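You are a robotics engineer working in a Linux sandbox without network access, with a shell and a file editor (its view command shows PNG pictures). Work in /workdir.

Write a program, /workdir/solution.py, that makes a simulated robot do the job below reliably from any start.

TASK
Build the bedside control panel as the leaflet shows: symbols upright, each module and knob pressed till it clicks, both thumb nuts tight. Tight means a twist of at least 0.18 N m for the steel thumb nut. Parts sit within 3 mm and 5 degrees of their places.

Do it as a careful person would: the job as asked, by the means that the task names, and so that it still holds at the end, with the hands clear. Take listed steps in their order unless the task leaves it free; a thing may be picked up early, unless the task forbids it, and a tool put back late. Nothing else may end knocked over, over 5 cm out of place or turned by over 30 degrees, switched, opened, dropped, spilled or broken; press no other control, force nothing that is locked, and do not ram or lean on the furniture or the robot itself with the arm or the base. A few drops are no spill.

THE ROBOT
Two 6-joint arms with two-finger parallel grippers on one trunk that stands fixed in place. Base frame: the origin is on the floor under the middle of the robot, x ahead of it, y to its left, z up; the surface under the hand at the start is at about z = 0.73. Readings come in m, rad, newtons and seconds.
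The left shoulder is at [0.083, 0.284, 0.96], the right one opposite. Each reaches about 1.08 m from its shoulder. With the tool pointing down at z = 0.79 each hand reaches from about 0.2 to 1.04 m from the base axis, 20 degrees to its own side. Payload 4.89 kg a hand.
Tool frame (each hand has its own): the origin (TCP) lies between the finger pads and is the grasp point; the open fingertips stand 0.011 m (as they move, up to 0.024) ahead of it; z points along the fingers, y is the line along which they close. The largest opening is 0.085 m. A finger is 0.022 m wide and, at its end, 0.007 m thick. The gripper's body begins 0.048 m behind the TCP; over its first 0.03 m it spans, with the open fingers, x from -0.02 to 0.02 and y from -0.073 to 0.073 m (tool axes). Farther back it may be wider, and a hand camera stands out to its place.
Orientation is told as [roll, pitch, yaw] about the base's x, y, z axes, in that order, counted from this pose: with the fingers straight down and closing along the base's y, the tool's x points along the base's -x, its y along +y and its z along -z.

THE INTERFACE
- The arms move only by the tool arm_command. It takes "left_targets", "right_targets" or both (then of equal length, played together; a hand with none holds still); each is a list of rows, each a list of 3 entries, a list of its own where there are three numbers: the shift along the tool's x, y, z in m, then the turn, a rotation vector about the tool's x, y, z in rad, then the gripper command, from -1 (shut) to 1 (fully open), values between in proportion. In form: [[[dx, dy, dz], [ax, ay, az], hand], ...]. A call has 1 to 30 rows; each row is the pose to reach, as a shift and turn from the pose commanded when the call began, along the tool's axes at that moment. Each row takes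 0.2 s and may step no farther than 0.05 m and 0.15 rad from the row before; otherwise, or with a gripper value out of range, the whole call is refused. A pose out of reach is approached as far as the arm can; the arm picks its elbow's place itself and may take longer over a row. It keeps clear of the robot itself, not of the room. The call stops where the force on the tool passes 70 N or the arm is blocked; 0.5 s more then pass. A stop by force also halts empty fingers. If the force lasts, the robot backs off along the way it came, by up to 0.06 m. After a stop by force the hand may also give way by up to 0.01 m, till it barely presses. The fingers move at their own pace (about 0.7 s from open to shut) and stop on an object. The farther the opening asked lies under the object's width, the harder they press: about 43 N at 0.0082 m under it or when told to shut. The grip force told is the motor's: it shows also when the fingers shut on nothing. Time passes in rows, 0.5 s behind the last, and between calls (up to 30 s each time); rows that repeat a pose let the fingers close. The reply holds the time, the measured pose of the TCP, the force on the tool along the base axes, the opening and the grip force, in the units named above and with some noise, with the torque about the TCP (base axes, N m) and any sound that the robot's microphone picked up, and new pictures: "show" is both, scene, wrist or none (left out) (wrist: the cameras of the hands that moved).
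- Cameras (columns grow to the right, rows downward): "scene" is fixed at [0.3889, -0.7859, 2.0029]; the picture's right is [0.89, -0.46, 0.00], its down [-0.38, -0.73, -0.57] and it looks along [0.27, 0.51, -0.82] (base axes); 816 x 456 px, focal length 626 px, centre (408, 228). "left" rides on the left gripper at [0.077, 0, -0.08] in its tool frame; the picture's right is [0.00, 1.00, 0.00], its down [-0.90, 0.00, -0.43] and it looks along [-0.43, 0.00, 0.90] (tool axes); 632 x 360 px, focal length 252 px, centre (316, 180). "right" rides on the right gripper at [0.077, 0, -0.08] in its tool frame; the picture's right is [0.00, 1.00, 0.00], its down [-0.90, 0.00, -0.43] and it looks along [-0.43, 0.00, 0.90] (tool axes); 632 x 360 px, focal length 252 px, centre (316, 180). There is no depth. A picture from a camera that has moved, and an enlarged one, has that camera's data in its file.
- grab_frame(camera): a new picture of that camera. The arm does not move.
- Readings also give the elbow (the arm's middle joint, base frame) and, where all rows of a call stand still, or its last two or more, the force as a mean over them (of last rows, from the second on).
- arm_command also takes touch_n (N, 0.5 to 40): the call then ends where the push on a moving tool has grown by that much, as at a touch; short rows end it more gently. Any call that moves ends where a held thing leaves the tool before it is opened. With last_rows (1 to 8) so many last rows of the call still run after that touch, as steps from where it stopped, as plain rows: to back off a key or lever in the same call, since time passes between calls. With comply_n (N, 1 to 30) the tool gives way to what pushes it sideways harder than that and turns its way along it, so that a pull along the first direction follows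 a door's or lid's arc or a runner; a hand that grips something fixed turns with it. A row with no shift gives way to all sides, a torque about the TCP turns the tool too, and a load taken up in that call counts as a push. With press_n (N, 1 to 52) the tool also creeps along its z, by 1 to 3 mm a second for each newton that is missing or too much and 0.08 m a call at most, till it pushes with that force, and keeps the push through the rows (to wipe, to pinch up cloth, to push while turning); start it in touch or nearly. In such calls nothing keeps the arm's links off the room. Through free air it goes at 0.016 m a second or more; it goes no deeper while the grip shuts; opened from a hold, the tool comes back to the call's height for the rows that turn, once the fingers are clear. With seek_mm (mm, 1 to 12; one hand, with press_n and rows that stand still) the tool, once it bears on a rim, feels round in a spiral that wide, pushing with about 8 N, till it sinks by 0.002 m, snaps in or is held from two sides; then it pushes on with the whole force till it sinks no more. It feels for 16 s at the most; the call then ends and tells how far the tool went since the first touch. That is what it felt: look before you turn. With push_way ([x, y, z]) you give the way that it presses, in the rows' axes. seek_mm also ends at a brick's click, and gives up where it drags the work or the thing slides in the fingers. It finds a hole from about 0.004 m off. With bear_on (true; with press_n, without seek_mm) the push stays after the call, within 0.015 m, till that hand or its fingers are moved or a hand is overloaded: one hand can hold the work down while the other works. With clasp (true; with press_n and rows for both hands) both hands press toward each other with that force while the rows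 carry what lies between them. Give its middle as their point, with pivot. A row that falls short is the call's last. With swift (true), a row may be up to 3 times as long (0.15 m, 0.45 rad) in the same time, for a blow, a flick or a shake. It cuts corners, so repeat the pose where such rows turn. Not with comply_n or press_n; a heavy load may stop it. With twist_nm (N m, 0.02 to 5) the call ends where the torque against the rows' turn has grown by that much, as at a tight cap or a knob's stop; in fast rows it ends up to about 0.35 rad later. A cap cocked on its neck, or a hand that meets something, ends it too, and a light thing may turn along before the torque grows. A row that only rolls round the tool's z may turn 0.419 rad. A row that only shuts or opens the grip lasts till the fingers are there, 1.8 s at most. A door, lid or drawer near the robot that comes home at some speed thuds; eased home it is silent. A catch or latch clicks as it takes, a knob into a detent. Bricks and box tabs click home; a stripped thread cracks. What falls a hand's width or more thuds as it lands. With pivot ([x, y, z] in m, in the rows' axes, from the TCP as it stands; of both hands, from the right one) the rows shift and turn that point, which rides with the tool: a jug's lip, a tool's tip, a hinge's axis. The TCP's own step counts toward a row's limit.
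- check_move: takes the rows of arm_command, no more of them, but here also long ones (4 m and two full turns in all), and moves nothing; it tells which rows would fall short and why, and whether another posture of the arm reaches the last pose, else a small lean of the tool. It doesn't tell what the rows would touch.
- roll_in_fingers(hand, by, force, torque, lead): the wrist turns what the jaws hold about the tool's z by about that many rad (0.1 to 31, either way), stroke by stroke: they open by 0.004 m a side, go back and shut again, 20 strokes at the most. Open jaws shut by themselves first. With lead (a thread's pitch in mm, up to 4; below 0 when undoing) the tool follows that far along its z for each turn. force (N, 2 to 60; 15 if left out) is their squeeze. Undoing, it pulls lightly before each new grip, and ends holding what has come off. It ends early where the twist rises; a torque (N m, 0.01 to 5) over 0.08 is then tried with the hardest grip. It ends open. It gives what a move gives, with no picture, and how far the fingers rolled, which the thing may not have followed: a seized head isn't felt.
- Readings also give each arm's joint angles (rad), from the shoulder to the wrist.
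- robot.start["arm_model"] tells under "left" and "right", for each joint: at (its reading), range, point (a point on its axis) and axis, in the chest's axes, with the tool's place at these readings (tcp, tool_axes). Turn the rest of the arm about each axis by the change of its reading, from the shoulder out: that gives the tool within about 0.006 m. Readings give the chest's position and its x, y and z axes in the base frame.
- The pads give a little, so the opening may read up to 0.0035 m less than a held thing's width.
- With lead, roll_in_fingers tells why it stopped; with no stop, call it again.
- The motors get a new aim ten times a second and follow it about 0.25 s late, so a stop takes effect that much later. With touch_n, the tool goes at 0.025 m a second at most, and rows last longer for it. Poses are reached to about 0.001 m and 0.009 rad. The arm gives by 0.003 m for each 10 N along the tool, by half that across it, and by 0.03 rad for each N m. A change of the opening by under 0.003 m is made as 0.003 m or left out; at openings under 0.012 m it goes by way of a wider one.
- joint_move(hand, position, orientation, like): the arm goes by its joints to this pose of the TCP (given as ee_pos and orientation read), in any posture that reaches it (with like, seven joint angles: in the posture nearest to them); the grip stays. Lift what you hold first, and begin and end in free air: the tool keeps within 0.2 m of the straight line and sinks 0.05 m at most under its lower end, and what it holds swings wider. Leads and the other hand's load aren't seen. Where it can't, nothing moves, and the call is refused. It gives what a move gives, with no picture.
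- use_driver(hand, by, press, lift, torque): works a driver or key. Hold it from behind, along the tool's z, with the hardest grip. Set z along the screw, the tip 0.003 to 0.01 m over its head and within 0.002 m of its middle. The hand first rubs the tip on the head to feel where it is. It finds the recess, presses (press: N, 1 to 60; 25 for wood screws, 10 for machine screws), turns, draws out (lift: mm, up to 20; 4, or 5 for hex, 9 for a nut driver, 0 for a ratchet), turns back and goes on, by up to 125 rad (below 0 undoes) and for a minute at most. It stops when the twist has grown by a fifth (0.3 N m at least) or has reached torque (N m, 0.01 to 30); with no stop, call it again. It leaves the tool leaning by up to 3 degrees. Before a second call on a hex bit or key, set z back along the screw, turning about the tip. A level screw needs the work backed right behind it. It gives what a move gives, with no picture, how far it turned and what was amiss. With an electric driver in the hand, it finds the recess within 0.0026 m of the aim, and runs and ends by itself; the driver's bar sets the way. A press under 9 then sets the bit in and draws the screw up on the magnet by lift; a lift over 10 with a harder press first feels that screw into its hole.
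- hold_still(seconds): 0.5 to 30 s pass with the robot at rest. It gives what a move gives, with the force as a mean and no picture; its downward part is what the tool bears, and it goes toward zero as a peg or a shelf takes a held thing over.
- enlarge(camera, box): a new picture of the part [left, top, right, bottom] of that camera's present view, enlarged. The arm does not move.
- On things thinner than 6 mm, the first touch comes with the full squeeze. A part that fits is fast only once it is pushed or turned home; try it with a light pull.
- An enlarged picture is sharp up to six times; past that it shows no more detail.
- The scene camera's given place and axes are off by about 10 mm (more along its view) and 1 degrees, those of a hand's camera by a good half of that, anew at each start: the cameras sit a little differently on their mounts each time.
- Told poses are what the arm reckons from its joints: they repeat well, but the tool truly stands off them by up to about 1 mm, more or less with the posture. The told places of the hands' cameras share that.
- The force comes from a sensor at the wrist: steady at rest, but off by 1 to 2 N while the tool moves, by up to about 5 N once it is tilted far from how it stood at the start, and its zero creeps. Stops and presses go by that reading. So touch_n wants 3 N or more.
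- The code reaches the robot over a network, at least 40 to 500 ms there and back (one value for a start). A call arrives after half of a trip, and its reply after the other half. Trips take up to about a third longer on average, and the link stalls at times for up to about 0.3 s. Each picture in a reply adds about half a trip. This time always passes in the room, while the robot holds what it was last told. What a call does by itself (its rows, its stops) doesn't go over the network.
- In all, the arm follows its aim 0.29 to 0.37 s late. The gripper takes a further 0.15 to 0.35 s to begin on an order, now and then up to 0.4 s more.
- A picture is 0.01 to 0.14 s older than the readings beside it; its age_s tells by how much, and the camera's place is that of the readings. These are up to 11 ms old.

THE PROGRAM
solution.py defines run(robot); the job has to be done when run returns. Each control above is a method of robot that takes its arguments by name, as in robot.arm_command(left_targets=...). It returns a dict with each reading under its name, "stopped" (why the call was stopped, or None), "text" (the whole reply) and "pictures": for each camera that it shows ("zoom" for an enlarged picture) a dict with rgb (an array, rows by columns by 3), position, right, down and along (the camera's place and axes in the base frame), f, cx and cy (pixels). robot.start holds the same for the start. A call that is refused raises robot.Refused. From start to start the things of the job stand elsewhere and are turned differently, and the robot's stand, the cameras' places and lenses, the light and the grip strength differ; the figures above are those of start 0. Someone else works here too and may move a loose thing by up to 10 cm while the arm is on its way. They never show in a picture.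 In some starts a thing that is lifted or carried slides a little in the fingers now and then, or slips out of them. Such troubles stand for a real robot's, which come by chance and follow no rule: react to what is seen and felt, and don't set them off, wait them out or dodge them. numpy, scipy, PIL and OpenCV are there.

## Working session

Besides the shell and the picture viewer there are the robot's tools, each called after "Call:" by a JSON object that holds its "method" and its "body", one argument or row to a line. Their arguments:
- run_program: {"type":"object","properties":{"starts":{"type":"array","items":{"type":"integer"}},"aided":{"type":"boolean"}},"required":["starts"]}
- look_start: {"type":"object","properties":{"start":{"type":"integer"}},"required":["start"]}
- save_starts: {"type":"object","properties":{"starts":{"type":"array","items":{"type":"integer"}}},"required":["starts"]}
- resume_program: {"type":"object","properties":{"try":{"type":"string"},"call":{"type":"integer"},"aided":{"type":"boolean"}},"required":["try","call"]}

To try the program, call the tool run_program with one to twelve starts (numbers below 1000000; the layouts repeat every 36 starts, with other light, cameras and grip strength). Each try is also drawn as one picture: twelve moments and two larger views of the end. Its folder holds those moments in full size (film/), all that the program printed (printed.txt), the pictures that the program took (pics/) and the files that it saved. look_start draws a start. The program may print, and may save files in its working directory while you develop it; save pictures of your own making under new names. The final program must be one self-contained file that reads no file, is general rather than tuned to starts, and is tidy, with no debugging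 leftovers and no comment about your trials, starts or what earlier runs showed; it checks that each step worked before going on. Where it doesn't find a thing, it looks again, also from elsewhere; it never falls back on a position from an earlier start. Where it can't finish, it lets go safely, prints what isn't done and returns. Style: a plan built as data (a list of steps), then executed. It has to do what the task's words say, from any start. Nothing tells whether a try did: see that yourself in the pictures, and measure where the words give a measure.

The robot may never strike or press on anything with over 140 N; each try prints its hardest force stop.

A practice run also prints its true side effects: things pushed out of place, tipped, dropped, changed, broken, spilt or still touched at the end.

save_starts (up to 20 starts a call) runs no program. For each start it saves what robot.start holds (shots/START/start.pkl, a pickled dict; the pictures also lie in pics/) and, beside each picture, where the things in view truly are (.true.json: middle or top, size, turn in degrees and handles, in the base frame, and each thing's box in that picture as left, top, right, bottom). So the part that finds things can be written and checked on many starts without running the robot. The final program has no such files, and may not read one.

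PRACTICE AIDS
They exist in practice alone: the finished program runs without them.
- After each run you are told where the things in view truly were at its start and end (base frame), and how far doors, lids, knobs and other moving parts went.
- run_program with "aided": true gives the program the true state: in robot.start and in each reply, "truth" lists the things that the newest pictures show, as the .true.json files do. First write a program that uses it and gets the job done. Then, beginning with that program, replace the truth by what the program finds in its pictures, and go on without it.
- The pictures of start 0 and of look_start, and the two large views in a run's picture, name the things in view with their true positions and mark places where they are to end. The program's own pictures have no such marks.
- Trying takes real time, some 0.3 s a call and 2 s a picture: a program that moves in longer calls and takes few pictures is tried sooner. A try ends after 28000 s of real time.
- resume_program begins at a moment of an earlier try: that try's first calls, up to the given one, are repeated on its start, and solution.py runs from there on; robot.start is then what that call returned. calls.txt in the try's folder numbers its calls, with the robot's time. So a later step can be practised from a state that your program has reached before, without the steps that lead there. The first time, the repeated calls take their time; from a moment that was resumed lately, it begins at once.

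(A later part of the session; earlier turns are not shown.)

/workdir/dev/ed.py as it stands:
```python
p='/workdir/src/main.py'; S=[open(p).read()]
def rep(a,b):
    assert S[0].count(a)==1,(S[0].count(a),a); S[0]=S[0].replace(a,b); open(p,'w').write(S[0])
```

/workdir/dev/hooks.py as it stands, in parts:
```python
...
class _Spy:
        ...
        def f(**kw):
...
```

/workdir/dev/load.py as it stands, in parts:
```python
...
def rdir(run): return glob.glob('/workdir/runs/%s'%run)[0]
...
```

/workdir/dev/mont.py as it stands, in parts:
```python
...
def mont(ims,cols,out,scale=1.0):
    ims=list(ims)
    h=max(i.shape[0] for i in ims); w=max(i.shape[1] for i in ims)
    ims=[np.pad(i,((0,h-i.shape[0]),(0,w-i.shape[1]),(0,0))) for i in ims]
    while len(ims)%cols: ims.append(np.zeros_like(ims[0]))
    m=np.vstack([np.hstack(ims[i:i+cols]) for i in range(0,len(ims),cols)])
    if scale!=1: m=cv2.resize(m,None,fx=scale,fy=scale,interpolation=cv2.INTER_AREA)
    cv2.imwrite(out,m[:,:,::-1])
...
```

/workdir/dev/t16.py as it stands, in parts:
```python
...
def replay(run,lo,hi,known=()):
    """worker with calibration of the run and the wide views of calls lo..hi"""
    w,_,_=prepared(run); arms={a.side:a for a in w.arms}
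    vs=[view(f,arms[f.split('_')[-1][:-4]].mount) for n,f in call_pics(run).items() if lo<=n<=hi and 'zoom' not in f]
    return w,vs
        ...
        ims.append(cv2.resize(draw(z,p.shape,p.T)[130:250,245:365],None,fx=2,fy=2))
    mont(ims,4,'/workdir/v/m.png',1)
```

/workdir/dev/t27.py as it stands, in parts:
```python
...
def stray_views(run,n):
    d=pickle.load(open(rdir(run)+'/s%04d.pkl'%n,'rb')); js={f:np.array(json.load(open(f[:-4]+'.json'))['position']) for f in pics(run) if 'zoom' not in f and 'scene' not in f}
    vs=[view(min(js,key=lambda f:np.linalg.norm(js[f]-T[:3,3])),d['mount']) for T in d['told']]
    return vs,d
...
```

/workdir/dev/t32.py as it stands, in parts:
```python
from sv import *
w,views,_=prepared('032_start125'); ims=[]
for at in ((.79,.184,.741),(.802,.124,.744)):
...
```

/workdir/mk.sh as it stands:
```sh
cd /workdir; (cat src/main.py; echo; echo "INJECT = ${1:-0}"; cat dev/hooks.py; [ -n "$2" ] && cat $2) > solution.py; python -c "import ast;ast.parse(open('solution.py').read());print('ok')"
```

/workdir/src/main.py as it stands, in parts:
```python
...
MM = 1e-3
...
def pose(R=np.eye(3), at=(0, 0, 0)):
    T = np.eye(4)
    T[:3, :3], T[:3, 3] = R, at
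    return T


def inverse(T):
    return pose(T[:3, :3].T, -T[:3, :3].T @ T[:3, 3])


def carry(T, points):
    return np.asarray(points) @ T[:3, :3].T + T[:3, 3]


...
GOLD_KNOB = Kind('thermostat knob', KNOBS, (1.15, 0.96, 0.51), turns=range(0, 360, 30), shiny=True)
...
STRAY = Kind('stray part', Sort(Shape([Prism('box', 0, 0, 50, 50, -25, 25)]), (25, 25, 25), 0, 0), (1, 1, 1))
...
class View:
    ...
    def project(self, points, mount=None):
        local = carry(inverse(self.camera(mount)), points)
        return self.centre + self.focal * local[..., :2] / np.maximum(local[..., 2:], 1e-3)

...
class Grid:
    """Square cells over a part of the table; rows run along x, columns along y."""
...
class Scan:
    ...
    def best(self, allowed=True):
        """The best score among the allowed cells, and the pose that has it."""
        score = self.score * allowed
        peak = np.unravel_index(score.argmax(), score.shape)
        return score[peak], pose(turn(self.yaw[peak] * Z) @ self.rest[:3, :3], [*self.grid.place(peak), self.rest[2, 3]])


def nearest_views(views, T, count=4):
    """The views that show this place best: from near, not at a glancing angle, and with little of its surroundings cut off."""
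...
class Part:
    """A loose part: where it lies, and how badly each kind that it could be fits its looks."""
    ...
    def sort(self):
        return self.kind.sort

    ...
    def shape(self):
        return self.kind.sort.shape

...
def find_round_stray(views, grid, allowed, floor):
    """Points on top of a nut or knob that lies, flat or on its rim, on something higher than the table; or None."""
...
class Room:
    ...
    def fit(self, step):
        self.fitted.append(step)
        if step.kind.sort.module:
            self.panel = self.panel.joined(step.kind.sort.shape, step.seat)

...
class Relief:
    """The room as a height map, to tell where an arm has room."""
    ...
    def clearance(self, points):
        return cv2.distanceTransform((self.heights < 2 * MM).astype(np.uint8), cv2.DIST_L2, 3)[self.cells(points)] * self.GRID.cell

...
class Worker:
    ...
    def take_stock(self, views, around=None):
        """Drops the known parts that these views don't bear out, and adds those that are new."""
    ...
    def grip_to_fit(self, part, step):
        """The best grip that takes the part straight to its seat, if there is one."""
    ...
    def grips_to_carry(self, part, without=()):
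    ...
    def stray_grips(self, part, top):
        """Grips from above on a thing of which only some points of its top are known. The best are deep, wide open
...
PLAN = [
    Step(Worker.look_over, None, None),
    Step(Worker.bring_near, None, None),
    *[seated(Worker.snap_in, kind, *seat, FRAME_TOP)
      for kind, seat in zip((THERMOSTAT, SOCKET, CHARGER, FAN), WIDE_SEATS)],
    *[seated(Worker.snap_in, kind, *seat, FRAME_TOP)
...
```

```bash
cd /workdir/dev; export OMP_NUM_THREADS=1 OPENBLAS_NUM_THREADS=1; cat > t28.py <<'E'
from t27 import *
import main
from multiprocessing import Pool
_al=main.align; best=[]
def al(*a,**k):
    r=_al(*a,**k); best.append(r); return r
main.align=al
def job(f):
    run=f.split('/')[-2]; n=int(f[-8:-4])
    vs,d=stray_views(run,n); t=time.process_time(); best.clear()
    grid=Grid(d['low']+.03,d['low']+.41,1.6*MM); known=d['known'].astype(np.float32)
    known=cv2.resize(known[30:410,30:410],grid.shape[::-1],interpolation=cv2.INTER_NEAREST)
    fitted=[]
    allowed=(known>.007)&(known<.08)
    top=main.find_round_stray(vs,grid,allowed,d['floor'])
    old=[l for l in open(rdir(run)+'/log.txt') if l.startswith('[%d '%n) and 'stray' in l and 'align' not in l and 'sup' not in l]
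    return '%s %d flat %.2f rim %.2f %s cpu %.1f | %s'%(run,n,max(s for T,s in best[::2]),max(s for T,s in best[1::2]),None if top is None else top.mean(0).round(4),time.process_time()-t,' '.join(o.strip()[10:70] for o in old))
with Pool(2) as P:
    for o in P.imap(job,sorted(glob.glob('/workdir/runs/03[12]*/s[01]*.pkl'))): print(o,flush=True)
E
timeout 550 python t28.py; cat > t35.py <<'E'
from t16 import *
for lo,hi in ((850,864),(900,913)):
    w,vs=replay('032_start125',lo,hi); w.searches=1; w.todo=PLAN[-2:]
    for s in PLAN[2:-2]: w.room.fit(s)
    w.take_stock(vs,np.array([.9,0,.73])); print(len(vs))
    for p in w.room.loose:
        print(p.kind.name,p.T[:3,3].round(4),p.T[:3,2].round(2),p.support,{k.name:round(m,1) for k,m in p.misfit.items()})
        if p.kind is GOLD_KNOB:
            g=w.grips_to_carry(p); print(len(g),[(round(x.cost,1),x.up) for x in g[:3]], w.grip_to_fit(p,PLAN[-2]) is not None)
            part = Part(STRAY, pose(at=[*p.T[:2,3], p.sort.top(p.T)[:,2].max()-.025])); w.room.loose.remove(p); print(len(w.stray_grips(part,p.sort.top(p.T))))
E
timeout 300 python t35.py
```

```text
031_start112 375 flat 0.92 rim 0.67 [ 0.6817 -0.0735  0.776 ] cpu 10.3 |    round stray None    stray None cpu 72  TROUBLE no grip reaches a stray part (0.4959 -0.0261 0.7176
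031_start112 395 flat 0.91 rim 0.72 [ 0.6818 -0.0737  0.7762] cpu 10.4 |    round stray None    stray None cpu 87
032_start119 90 flat 0.55 rim 0.59 None cpu 10.1 |  round stray None  stray (870, array([ 0.756, -0.029,  0.782]), array([0.049, 
032_start119 161 flat 0.50 rim 0.63 None cpu 9.9 |   round stray None   stray (1221, array([0.809, 0.003, 0.782]), array([0.052, 0
032_start119 231 flat 0.45 rim 0.56 None cpu 10.0 |   round stray None   stray (1029, array([ 0.841, -0.047,  0.782]), array([0.05 
032_start119 291 flat 0.56 rim 0.62 None cpu 9.9 |   round stray None   stray (1094, array([ 0.828, -0.142,  0.781]), array([0.051
032_start119 363 flat 0.53 rim 0.67 None cpu 10.2 |   round stray None   stray None cpu 220
032_start119 466 flat 0.67 rim 0.69 None cpu 10.4 |    round stray None    stray (371, array([0.801, 0.026, 0.798]), array([0.031, 0
032_start119 628 flat 0.77 rim 0.69 None cpu 10.1 |    round stray None    stray (727, array([ 0.741, -0.139,  0.782]), array([0.025
032_start119 709 flat 0.75 rim 0.72 None cpu 10.1 |    round stray None    stray (995, array([ 0.721, -0.129,  0.775]), array([0.049
032_start119 799 flat 0.73 rim 0.73 None cpu 9.9 |    round stray None    stray None cpu 342
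032_start119 1073 flat 0.95 rim 0.91 [ 0.7807 -0.138   0.7756] cpu 9.9 | ]   round stray None ]   stray None cpu 394
032_start119 1110 flat 0.91 rim 0.75 [ 0.7806 -0.1377  0.7756] cpu 9.5 | ]   round stray None ]   stray None cpu 429
032_start119 1123 flat 0.93 rim 0.95 [0.8157 0.0589 0.7829] cpu 9.7 | ]   round stray None ]   stray None cpu 436
032_start119 1136 flat 0.89 rim 0.91 [0.7817 0.1029 0.7745] cpu 9.7 | ]   round stray None ]   stray None cpu 443
032_start119 1173 flat 0.93 rim 0.72 [ 0.7808 -0.1377  0.7757] cpu 9.7 | ]   round stray None ]   stray None cpu 487
032_start119 1184 flat 0.93 rim 0.92 [0.8159 0.0588 0.783 ] cpu 10.1 | ]   round stray None ]   stray None cpu 493
032_start119 1197 flat 0.93 rim 0.92 [0.7816 0.103  0.7746] cpu 10.2 | ]   round stray None ]   stray None cpu 500
032_start119 1235 flat 0.90 rim 0.66 [ 0.7807 -0.1376  0.776 ] cpu 10.0 | ]   round stray None ]   stray None cpu 529
032_start119 1245 flat 0.93 rim 0.90 [0.7816 0.1028 0.775 ] cpu 10.2 | ]   round stray None ]   stray None cpu 537
032_start119 1259 flat 0.94 rim 0.93 [0.7817 0.1029 0.7746] cpu 10.0 | ]   round stray None ]   stray None cpu 544
032_start119 1297 flat 0.88 rim 0.84 [ 0.7807 -0.1378  0.7759] cpu 9.9 | ]   round stray None ]   stray None cpu 598
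032_start119 1307 flat 0.94 rim 0.90 [ 0.7808 -0.1379  0.776 ] cpu 10.3 | ]   round stray None ]   stray None cpu 606
032_start119 1321 flat 0.90 rim 0.92 [0.7815 0.1029 0.7748] cpu 10.4 | ]   round stray None ]   stray None cpu 615
032_start119 1359 flat 0.90 rim 0.65 [ 0.7808 -0.1377  0.7759] cpu 10.2 | ]   round stray None ]   stray None cpu 653
032_start119 1369 flat 0.92 rim 0.88 [0.7816 0.103  0.7748] cpu 10.8 | ]   round stray None ]   stray None cpu 661
032_start119 1383 flat 0.94 rim 0.91 [ 0.7805 -0.138   0.7756] cpu 10.3 | ]   round stray None ]   stray None cpu 668
032_start119 1421 flat 0.89 rim 0.90 [ 0.7807 -0.1377  0.7755] cpu 10.3 | ]   round stray None ]   stray None cpu 717
032_start119 1431 flat 0.94 rim 0.90 [0.7817 0.1029 0.7745] cpu 10.2 | ]   round stray None ]   stray None cpu 726
032_start119 1446 flat 0.94 rim 0.90 [0.7814 0.1028 0.7749] cpu 10.1 | ]   round stray None ]   stray None cpu 735
032_start119 1483 flat 0.89 rim 0.84 [ 0.7805 -0.1377  0.7756] cpu 10.0 | ]   round stray None ]   stray None cpu 799
032_start119 1495 flat 0.93 rim 0.90 [0.7816 0.1028 0.7747] cpu 10.1 | ]   round stray None ]   stray None cpu 808
032_start121 90 flat 0.61 rim 0.58 None cpu 10.0 |  round stray None  stray (1589, array([0.63 , 0.003, 0.782]), array([0.053, 0.
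032_start121 162 flat 0.63 rim 0.64 None cpu 10.2 |   round stray None   stray (1402, array([ 0.575, -0.133,  0.782]), array([0.05 
032_start121 294 flat 0.55 rim 0.57 None cpu 10.3 |   round stray None   stray None cpu 140
032_start121 406 flat 0.63 rim 0.70 None cpu 10.3 |   round stray None   stray (372, array([ 0.61 , -0.153,  0.784]), array([0.047,
032_start121 435 flat 0.63 rim 0.69 None cpu 10.2 |    round stray None    stray None cpu 187
032_start121 490 flat 0.68 rim 0.71 None cpu 10.1 |    round stray None    stray None cpu 208
032_start121 560 flat 0.63 rim 0.70 None cpu 10.2 |    round stray None    stray (358, array([ 0.663, -0.138,  0.784]), array([0.035
032_start121 674 flat 0.66 rim 0.68 None cpu 10.1 |    round stray None    stray (1245, array([ 0.665, -0.191,  0.783]), array([0.04
032_start121 752 flat 0.65 rim 0.72 None cpu 9.7 |    round stray None    stray None cpu 258
032_start121 895 flat 0.89 rim 0.70 [0.5496 0.0087 0.775 ] cpu 9.8 |    round stray None    stray None cpu 282
032_start121 926 flat 0.90 rim 0.71 [0.5496 0.0085 0.7756] cpu 9.9 |    round stray None    stray None cpu 296
032_start122 108 flat 0.55 rim 0.53 None cpu 9.7 |   round stray None   stray None cpu 81
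032_start122 132 flat 0.51 rim 0.51 None cpu 9.8 |   round stray None   stray None cpu 121
032_start122 197 flat 0.54 rim 0.58 None cpu 10.1 |   round stray None   stray (778, array([0.483, 0.04 , 0.783]), array([0.048, 0.
032_start122 297 flat 0.53 rim 0.58 None cpu 9.9 |   round stray None   stray (603, array([0.662, 0.021, 0.782]), array([0.047, 0.
032_start125 132 flat 0.56 rim 0.55 None cpu 9.7 |   round stray None   stray None cpu 66
032_start125 179 flat 0.51 rim 0.54 None cpu 9.7 |   round stray None   stray (847, array([ 0.717, -0.075,  0.783]), array([0.048,
032_start125 333 flat 0.66 rim 0.67 None cpu 9.5 |   round stray None   stray (205, array([0.746, 0.054, 0.788]), array([0.051, 0.
032_start125 447 flat 0.61 rim 0.75 None cpu 9.9 |    round stray None    stray None cpu 244
032_start125 553 flat 0.61 rim 0.72 None cpu 10.1 |    round stray None    stray (1098, array([ 0.66 , -0.164,  0.783]), array([0.04
032_start125 864 flat 0.89 rim 0.64 [ 0.7321 -0.1806  0.7756] cpu 10.3 |    round stray None    stray None cpu 333
032_start125 901 flat 0.90 rim 0.68 [0.7291 0.06   0.7761] cpu 10.4 |    round stray None    stray None cpu 391
032_start125 913 flat 0.89 rim 0.67 [0.7295 0.06   0.7762] cpu 10.3 |    round stray None    stray None cpu 399
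032_start125 928 flat 0.90 rim 0.69 [0.7293 0.0601 0.7762] cpu 9.9 |    round stray None    stray None cpu 406
032_start125 965 flat 0.89 rim 0.65 [0.7294 0.0601 0.7758] cpu 10.0 |    round stray None    stray None cpu 454
032_start125 977 flat 0.93 rim 0.69 [0.7294 0.0601 0.7762] cpu 10.1 |    round stray None    stray None cpu 462
032_start125 991 flat 0.91 rim 0.70 [0.7293 0.06   0.7762] cpu 9.9 |    round stray None    stray None cpu 470
032_start125 1028 flat 0.91 rim 0.71 [0.7292 0.06   0.7759] cpu 9.6 | ]   round stray None ]   stray None cpu 520
032_start125 1039 flat 0.93 rim 0.69 [ 0.7318 -0.1804  0.7759] cpu 9.7 | ]   round stray None ]   stray None cpu 526
032_start125 1052 flat 0.90 rim 0.65 [0.7296 0.0602 0.7761] cpu 9.6 | ]   round stray None ]   stray None cpu 533
032_start125 1089 flat 0.91 rim 0.59 [0.7292 0.0602 0.776 ] cpu 9.6 | ]   round stray None ]   stray None cpu 563
032_start125 1101 flat 0.96 rim 0.67 [ 0.7319 -0.1806  0.7758] cpu 9.8 | ]   round stray None ]   stray None cpu 571
032_start125 1114 flat 0.90 rim 0.71 [0.7295 0.0602 0.7762] cpu 10.0 | ]   round stray None ]   stray None cpu 578
032_start125 1151 flat 0.85 rim 0.67 [0.7295 0.0601 0.7761] cpu 9.4 | ]   round stray None ]   stray None cpu 641
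032_start125 1162 flat 0.91 rim 0.70 [0.7294 0.0601 0.7762] cpu 10.3 | ]   round stray None ]   stray None cpu 648
032_start125 1176 flat 0.85 rim 0.72 [0.7294 0.0602 0.7763] cpu 10.0 | ]   round stray None ]   stray None cpu 656
032_start125 1213 flat 0.89 rim 0.69 [0.7293 0.06   0.776 ] cpu 9.6 | ]   round stray None ]   stray None cpu 697
032_start125 1224 flat 0.94 rim 0.69 [0.7294 0.0602 0.776 ] cpu 10.0 | ]   round stray None ]   stray None cpu 705
032_start125 1239 flat 0.92 rim 0.70 [0.7294 0.0601 0.7761] cpu 9.6 | ]   round stray None ]   stray None cpu 714
032_start125 1277 flat 0.87 rim 0.66 [0.7293 0.06   0.7759] cpu 9.8 | ]   round stray None ]   stray None cpu 773
032_start125 1287 flat 0.91 rim 0.68 [0.7294 0.0601 0.7761] cpu 10.0 | ]   round stray None ]   stray None cpu 782
7
6
```

```bash
cd /workdir/dev; export OMP_NUM_THREADS=1 OPENBLAS_NUM_THREADS=1; sed -n '/^\[84[0-9] /,/^\[930 /p' ../runs/032_start125/log.txt | grep -v 'find_round\| [rl] {' | cut -c1-150 | head -40; cat > t35.py <<'E'
from t16 import *
w,vs=replay('032_start125',840,915); w.searches=1; w.todo=PLAN[-2:]
at=np.array([.941,.032,.738]); print(carry(inverse(w.room.leaflet),at), Relief(w.room).clearance(at[None]))
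ims=[]
for v in nearest_views(vs,pose(at=at),6):
    u=v.project(at).astype(int); print(v.name,u,np.linalg.norm(v.told[:3,3]-at).round(3))
    im=v.pixels.astype(np.uint8).copy()
    for p in carry(w.room.leaflet,np.array([[-.1,y,0] for y in np.linspace(-.21,.21,60)])): cv2.circle(im,tuple(v.project(p).astype(int).tolist()),0,(255,0,0))
    im=np.pad(im,((60,60),(60,60),(0,0)))[u[1]:u[1]+120,u[0]:u[0]+120]
    im=cv2.resize(im,None,fx=2,fy=2,interpolation=cv2.INTER_CUBIC); cv2.circle(im,(120,120),2,(0,255,0),-1); ims.append(im)
mont(ims,6,'/workdir/v/m.png',1)
E
timeout 300 python t35.py
```

```text
[840 2107]   picked thermostat knob right cost 1.6 hold z [-0. -0. -1.] y [-0.3  0.9  0. ] up [0. 0. 1.]
[841 2109] INJECT drop thermostat knob [-0.042  0.064  0.069]
[843 2112] TROUBLE the thermostat knob slipped out of the fingers (0.7943 -0.0170 0.8267) 
[850 2125] stock 1 cpu 325
[852 2131]    measure_base PANEL sup 0.75 d [-0.7 -0.3  0.7] w [0.  0.  0.1] (0.7305 -0.0603 0.7293)
[853 2131]    sits KNOB sup 0.24 d [ 3.4  1.6 -3.3] w [ 0. -0.  0.] (0.7671 0.0181 0.7777)
[864 2154] stock 1 cpu 327
[864 2154]       fan speed knob (0.5864 0.0231 0.7368) up[0 0 1] sup 0.98 [3.5, 15.3]
[864 2154]   round stray None
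[864 2154]   stray None cpu 333
[890 2196] stock 2 cpu 383
[890 2196]       fan speed knob (0.5868 0.0230 0.7370) up[0 0 1] sup 0.98 [3.5, 15.3]
[890 2196]       thermostat module (1.1575 0.4604 0.7511) up[ 0  0 -1] sup 0.55 [13.6, 13.6]
[901 2247] stock 2 cpu 385
[901 2247]   round stray None
[901 2247]   stray None cpu 391
[913 2281] stock 2 cpu 393
[913 2281]       fan speed knob (0.5868 0.0230 0.7370) up[0 0 1] sup 0.98 [3.5, 15.3]
[913 2281]   round stray None
[913 2281]   stray None cpu 399
[913 2281] TROUBLE the thermostat knob is not to be seen None 
[915 2290]    measure_base PANEL sup 0.77 d [-0.3  0.   0.7] w [-0.   0.   0.2] (0.7302 -0.0603 0.7293)
[916 2290]    sits KNOB sup 0.30 d [ 0.8 -2.2  2. ] w [-0.   0.1 -0. ] (0.7639 0.0145 0.7830)
[928 2322] stock 2 cpu 400
[928 2322]       fan speed knob (0.5868 0.0230 0.7370) up[0 0 1] sup 0.98 [3.5, 15.3]
[928 2322]   round stray None
[928 2322]   stray None cpu 406
[954 2366] stock 1 cpu 445
[954 2366]       fan speed knob (0.5866 0.0227 0.7372) up[0 0 1] sup 0.98 [3.5, 15.3]
[965 2418] stock 1 cpu 447
[965 2418]   round stray None
[965 2418]   stray None cpu 454
[977 2453] stock 1 cpu 456
[977 2453]       fan speed knob (0.5866 0.0227 0.7372) up[0 0 1] sup 0.98 [3.5, 15.3]
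[977 2453]   round stray None
[977 2453]   stray None cpu 462
[977 2453] TROUBLE the thermostat knob is not to be seen None 
[979 2463]    measure_base PANEL sup 0.87 d [ 0.2 -0.1  0.2] w [ 0.   0.  -0.3] (0.7305 -0.0604 0.7288)
[980 2463]    sits KNOB sup 0.22 d [-2.3 -1.6 -3.4] w [ 0.  -0.1 -0. ] (0.7614 0.0148 0.7771)
[991 2486] stock 1 cpu 464
[-0.10975394  0.06390758  0.00738609] [0.00955]
956_right.png [171  96] 0.319
961_right.png [452 141] 0.335
907_right.png [429 187] 0.342
975_right.png [92 77] 0.356
938_left.png [232 161] 0.358
963_right.png [393 200] 0.364
```

View /workdir/v/m.png

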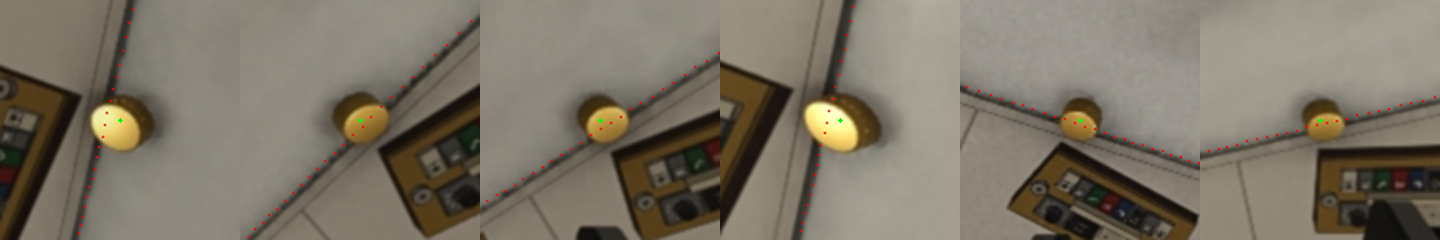

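```bash
cd /workdir/dev; export OMP_NUM_THREADS=1 OPENBLAS_NUM_THREADS=1; python - <<'E'
from ed import rep
rep('carry(part.T, 0.7 * part.sort.skin)','carry(part.T, 0.45 * part.sort.skin)')
E
cat > t35.py <<'E'
from t16 import *
for lo,hi,ar in ((865,890,None),(902,913,np.array([.8,-.02,.73]))):
    w,vs=replay('032_start125',lo,hi); w.searches=1; w.todo=PLAN[-2:]
    for s in PLAN[2:-2]: w.room.fit(s)
    w.take_stock(vs,ar); print(len(vs))
    for p in list(w.room.loose):
        print(p.kind.name,p.T[:3,3].round(4),p.T[:3,2].round(2),p.support,{k.name:round(m,1) for k,m in p.misfit.items()})
        if p.kind is GOLD_KNOB:
            g=w.grips_to_carry(p); print(len(g),[(round(x.cost,1),x.up,x.hold[:3,2].round(1)) for x in g[:3]], w.grip_to_fit(p,PLAN[-2]) is not None)
            part = Part(STRAY, pose(at=[*p.T[:2,3], p.sort.top(p.T)[:,2].max()-.025])); w.room.loose.remove(p); print(len(w.stray_grips(part,p.sort.top(p.T))))
E
timeout 400 python t35.py
```

```text
12
thermostat knob [0.9403 0.032  0.7369] [0. 0. 1.] 0.9537780399637661 {'steel thumb nut': np.float64(17.6), 'fan speed knob': np.float64(13.0), 'thermostat knob': np.float64(1.4)}
4 [(np.float64(2.9), array([-0., -0.,  1.]), array([ 0.6, -0. , -0.8])), (np.float64(3.0), array([-0., -0.,  1.]), array([ 0.6, -0. , -0.8])), (np.float64(3.3), array([-0., -0.,  1.]), array([ 0.7, -0. , -0.7]))] False
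0
fan speed knob [0.5868 0.023  0.737 ] [0. 0. 1.] 0.9879729783740537 {'steel thumb nut': np.float64(11.3), 'thermostat knob': np.float64(11.0), 'fan speed knob': np.float64(0.9)}
thermostat module [1.1577 0.4605 0.7511] [-0.32 -0.2  -0.92] 0.5533436765679374 {'socket module': np.float64(33.5), 'thermostat module': np.float64(13.5), 'fan speed module': np.float64(13.5), 'charger module': np.float64(33.1)}
5
thermostat knob [0.9409 0.0334 0.7367] [0. 0. 1.] 0.898289565724888 {'steel thumb nut': np.float64(17.5), 'fan speed knob': np.float64(14.8), 'thermostat knob': np.float64(4.3)}
4 [(np.float64(2.9), array([-0., -0.,  1.]), array([ 0.6, -0. , -0.8])), (np.float64(3.0), array([-0., -0.,  1.]), array([ 0.6, -0. , -0.8])), (np.float64(3.3), array([-0., -0.,  1.]), array([ 0.7, -0. , -0.7]))] False
0
```

```bash
cd /workdir; cp src/main.py dev/main_v4.py; sh mk.sh
```

```text
ok
```

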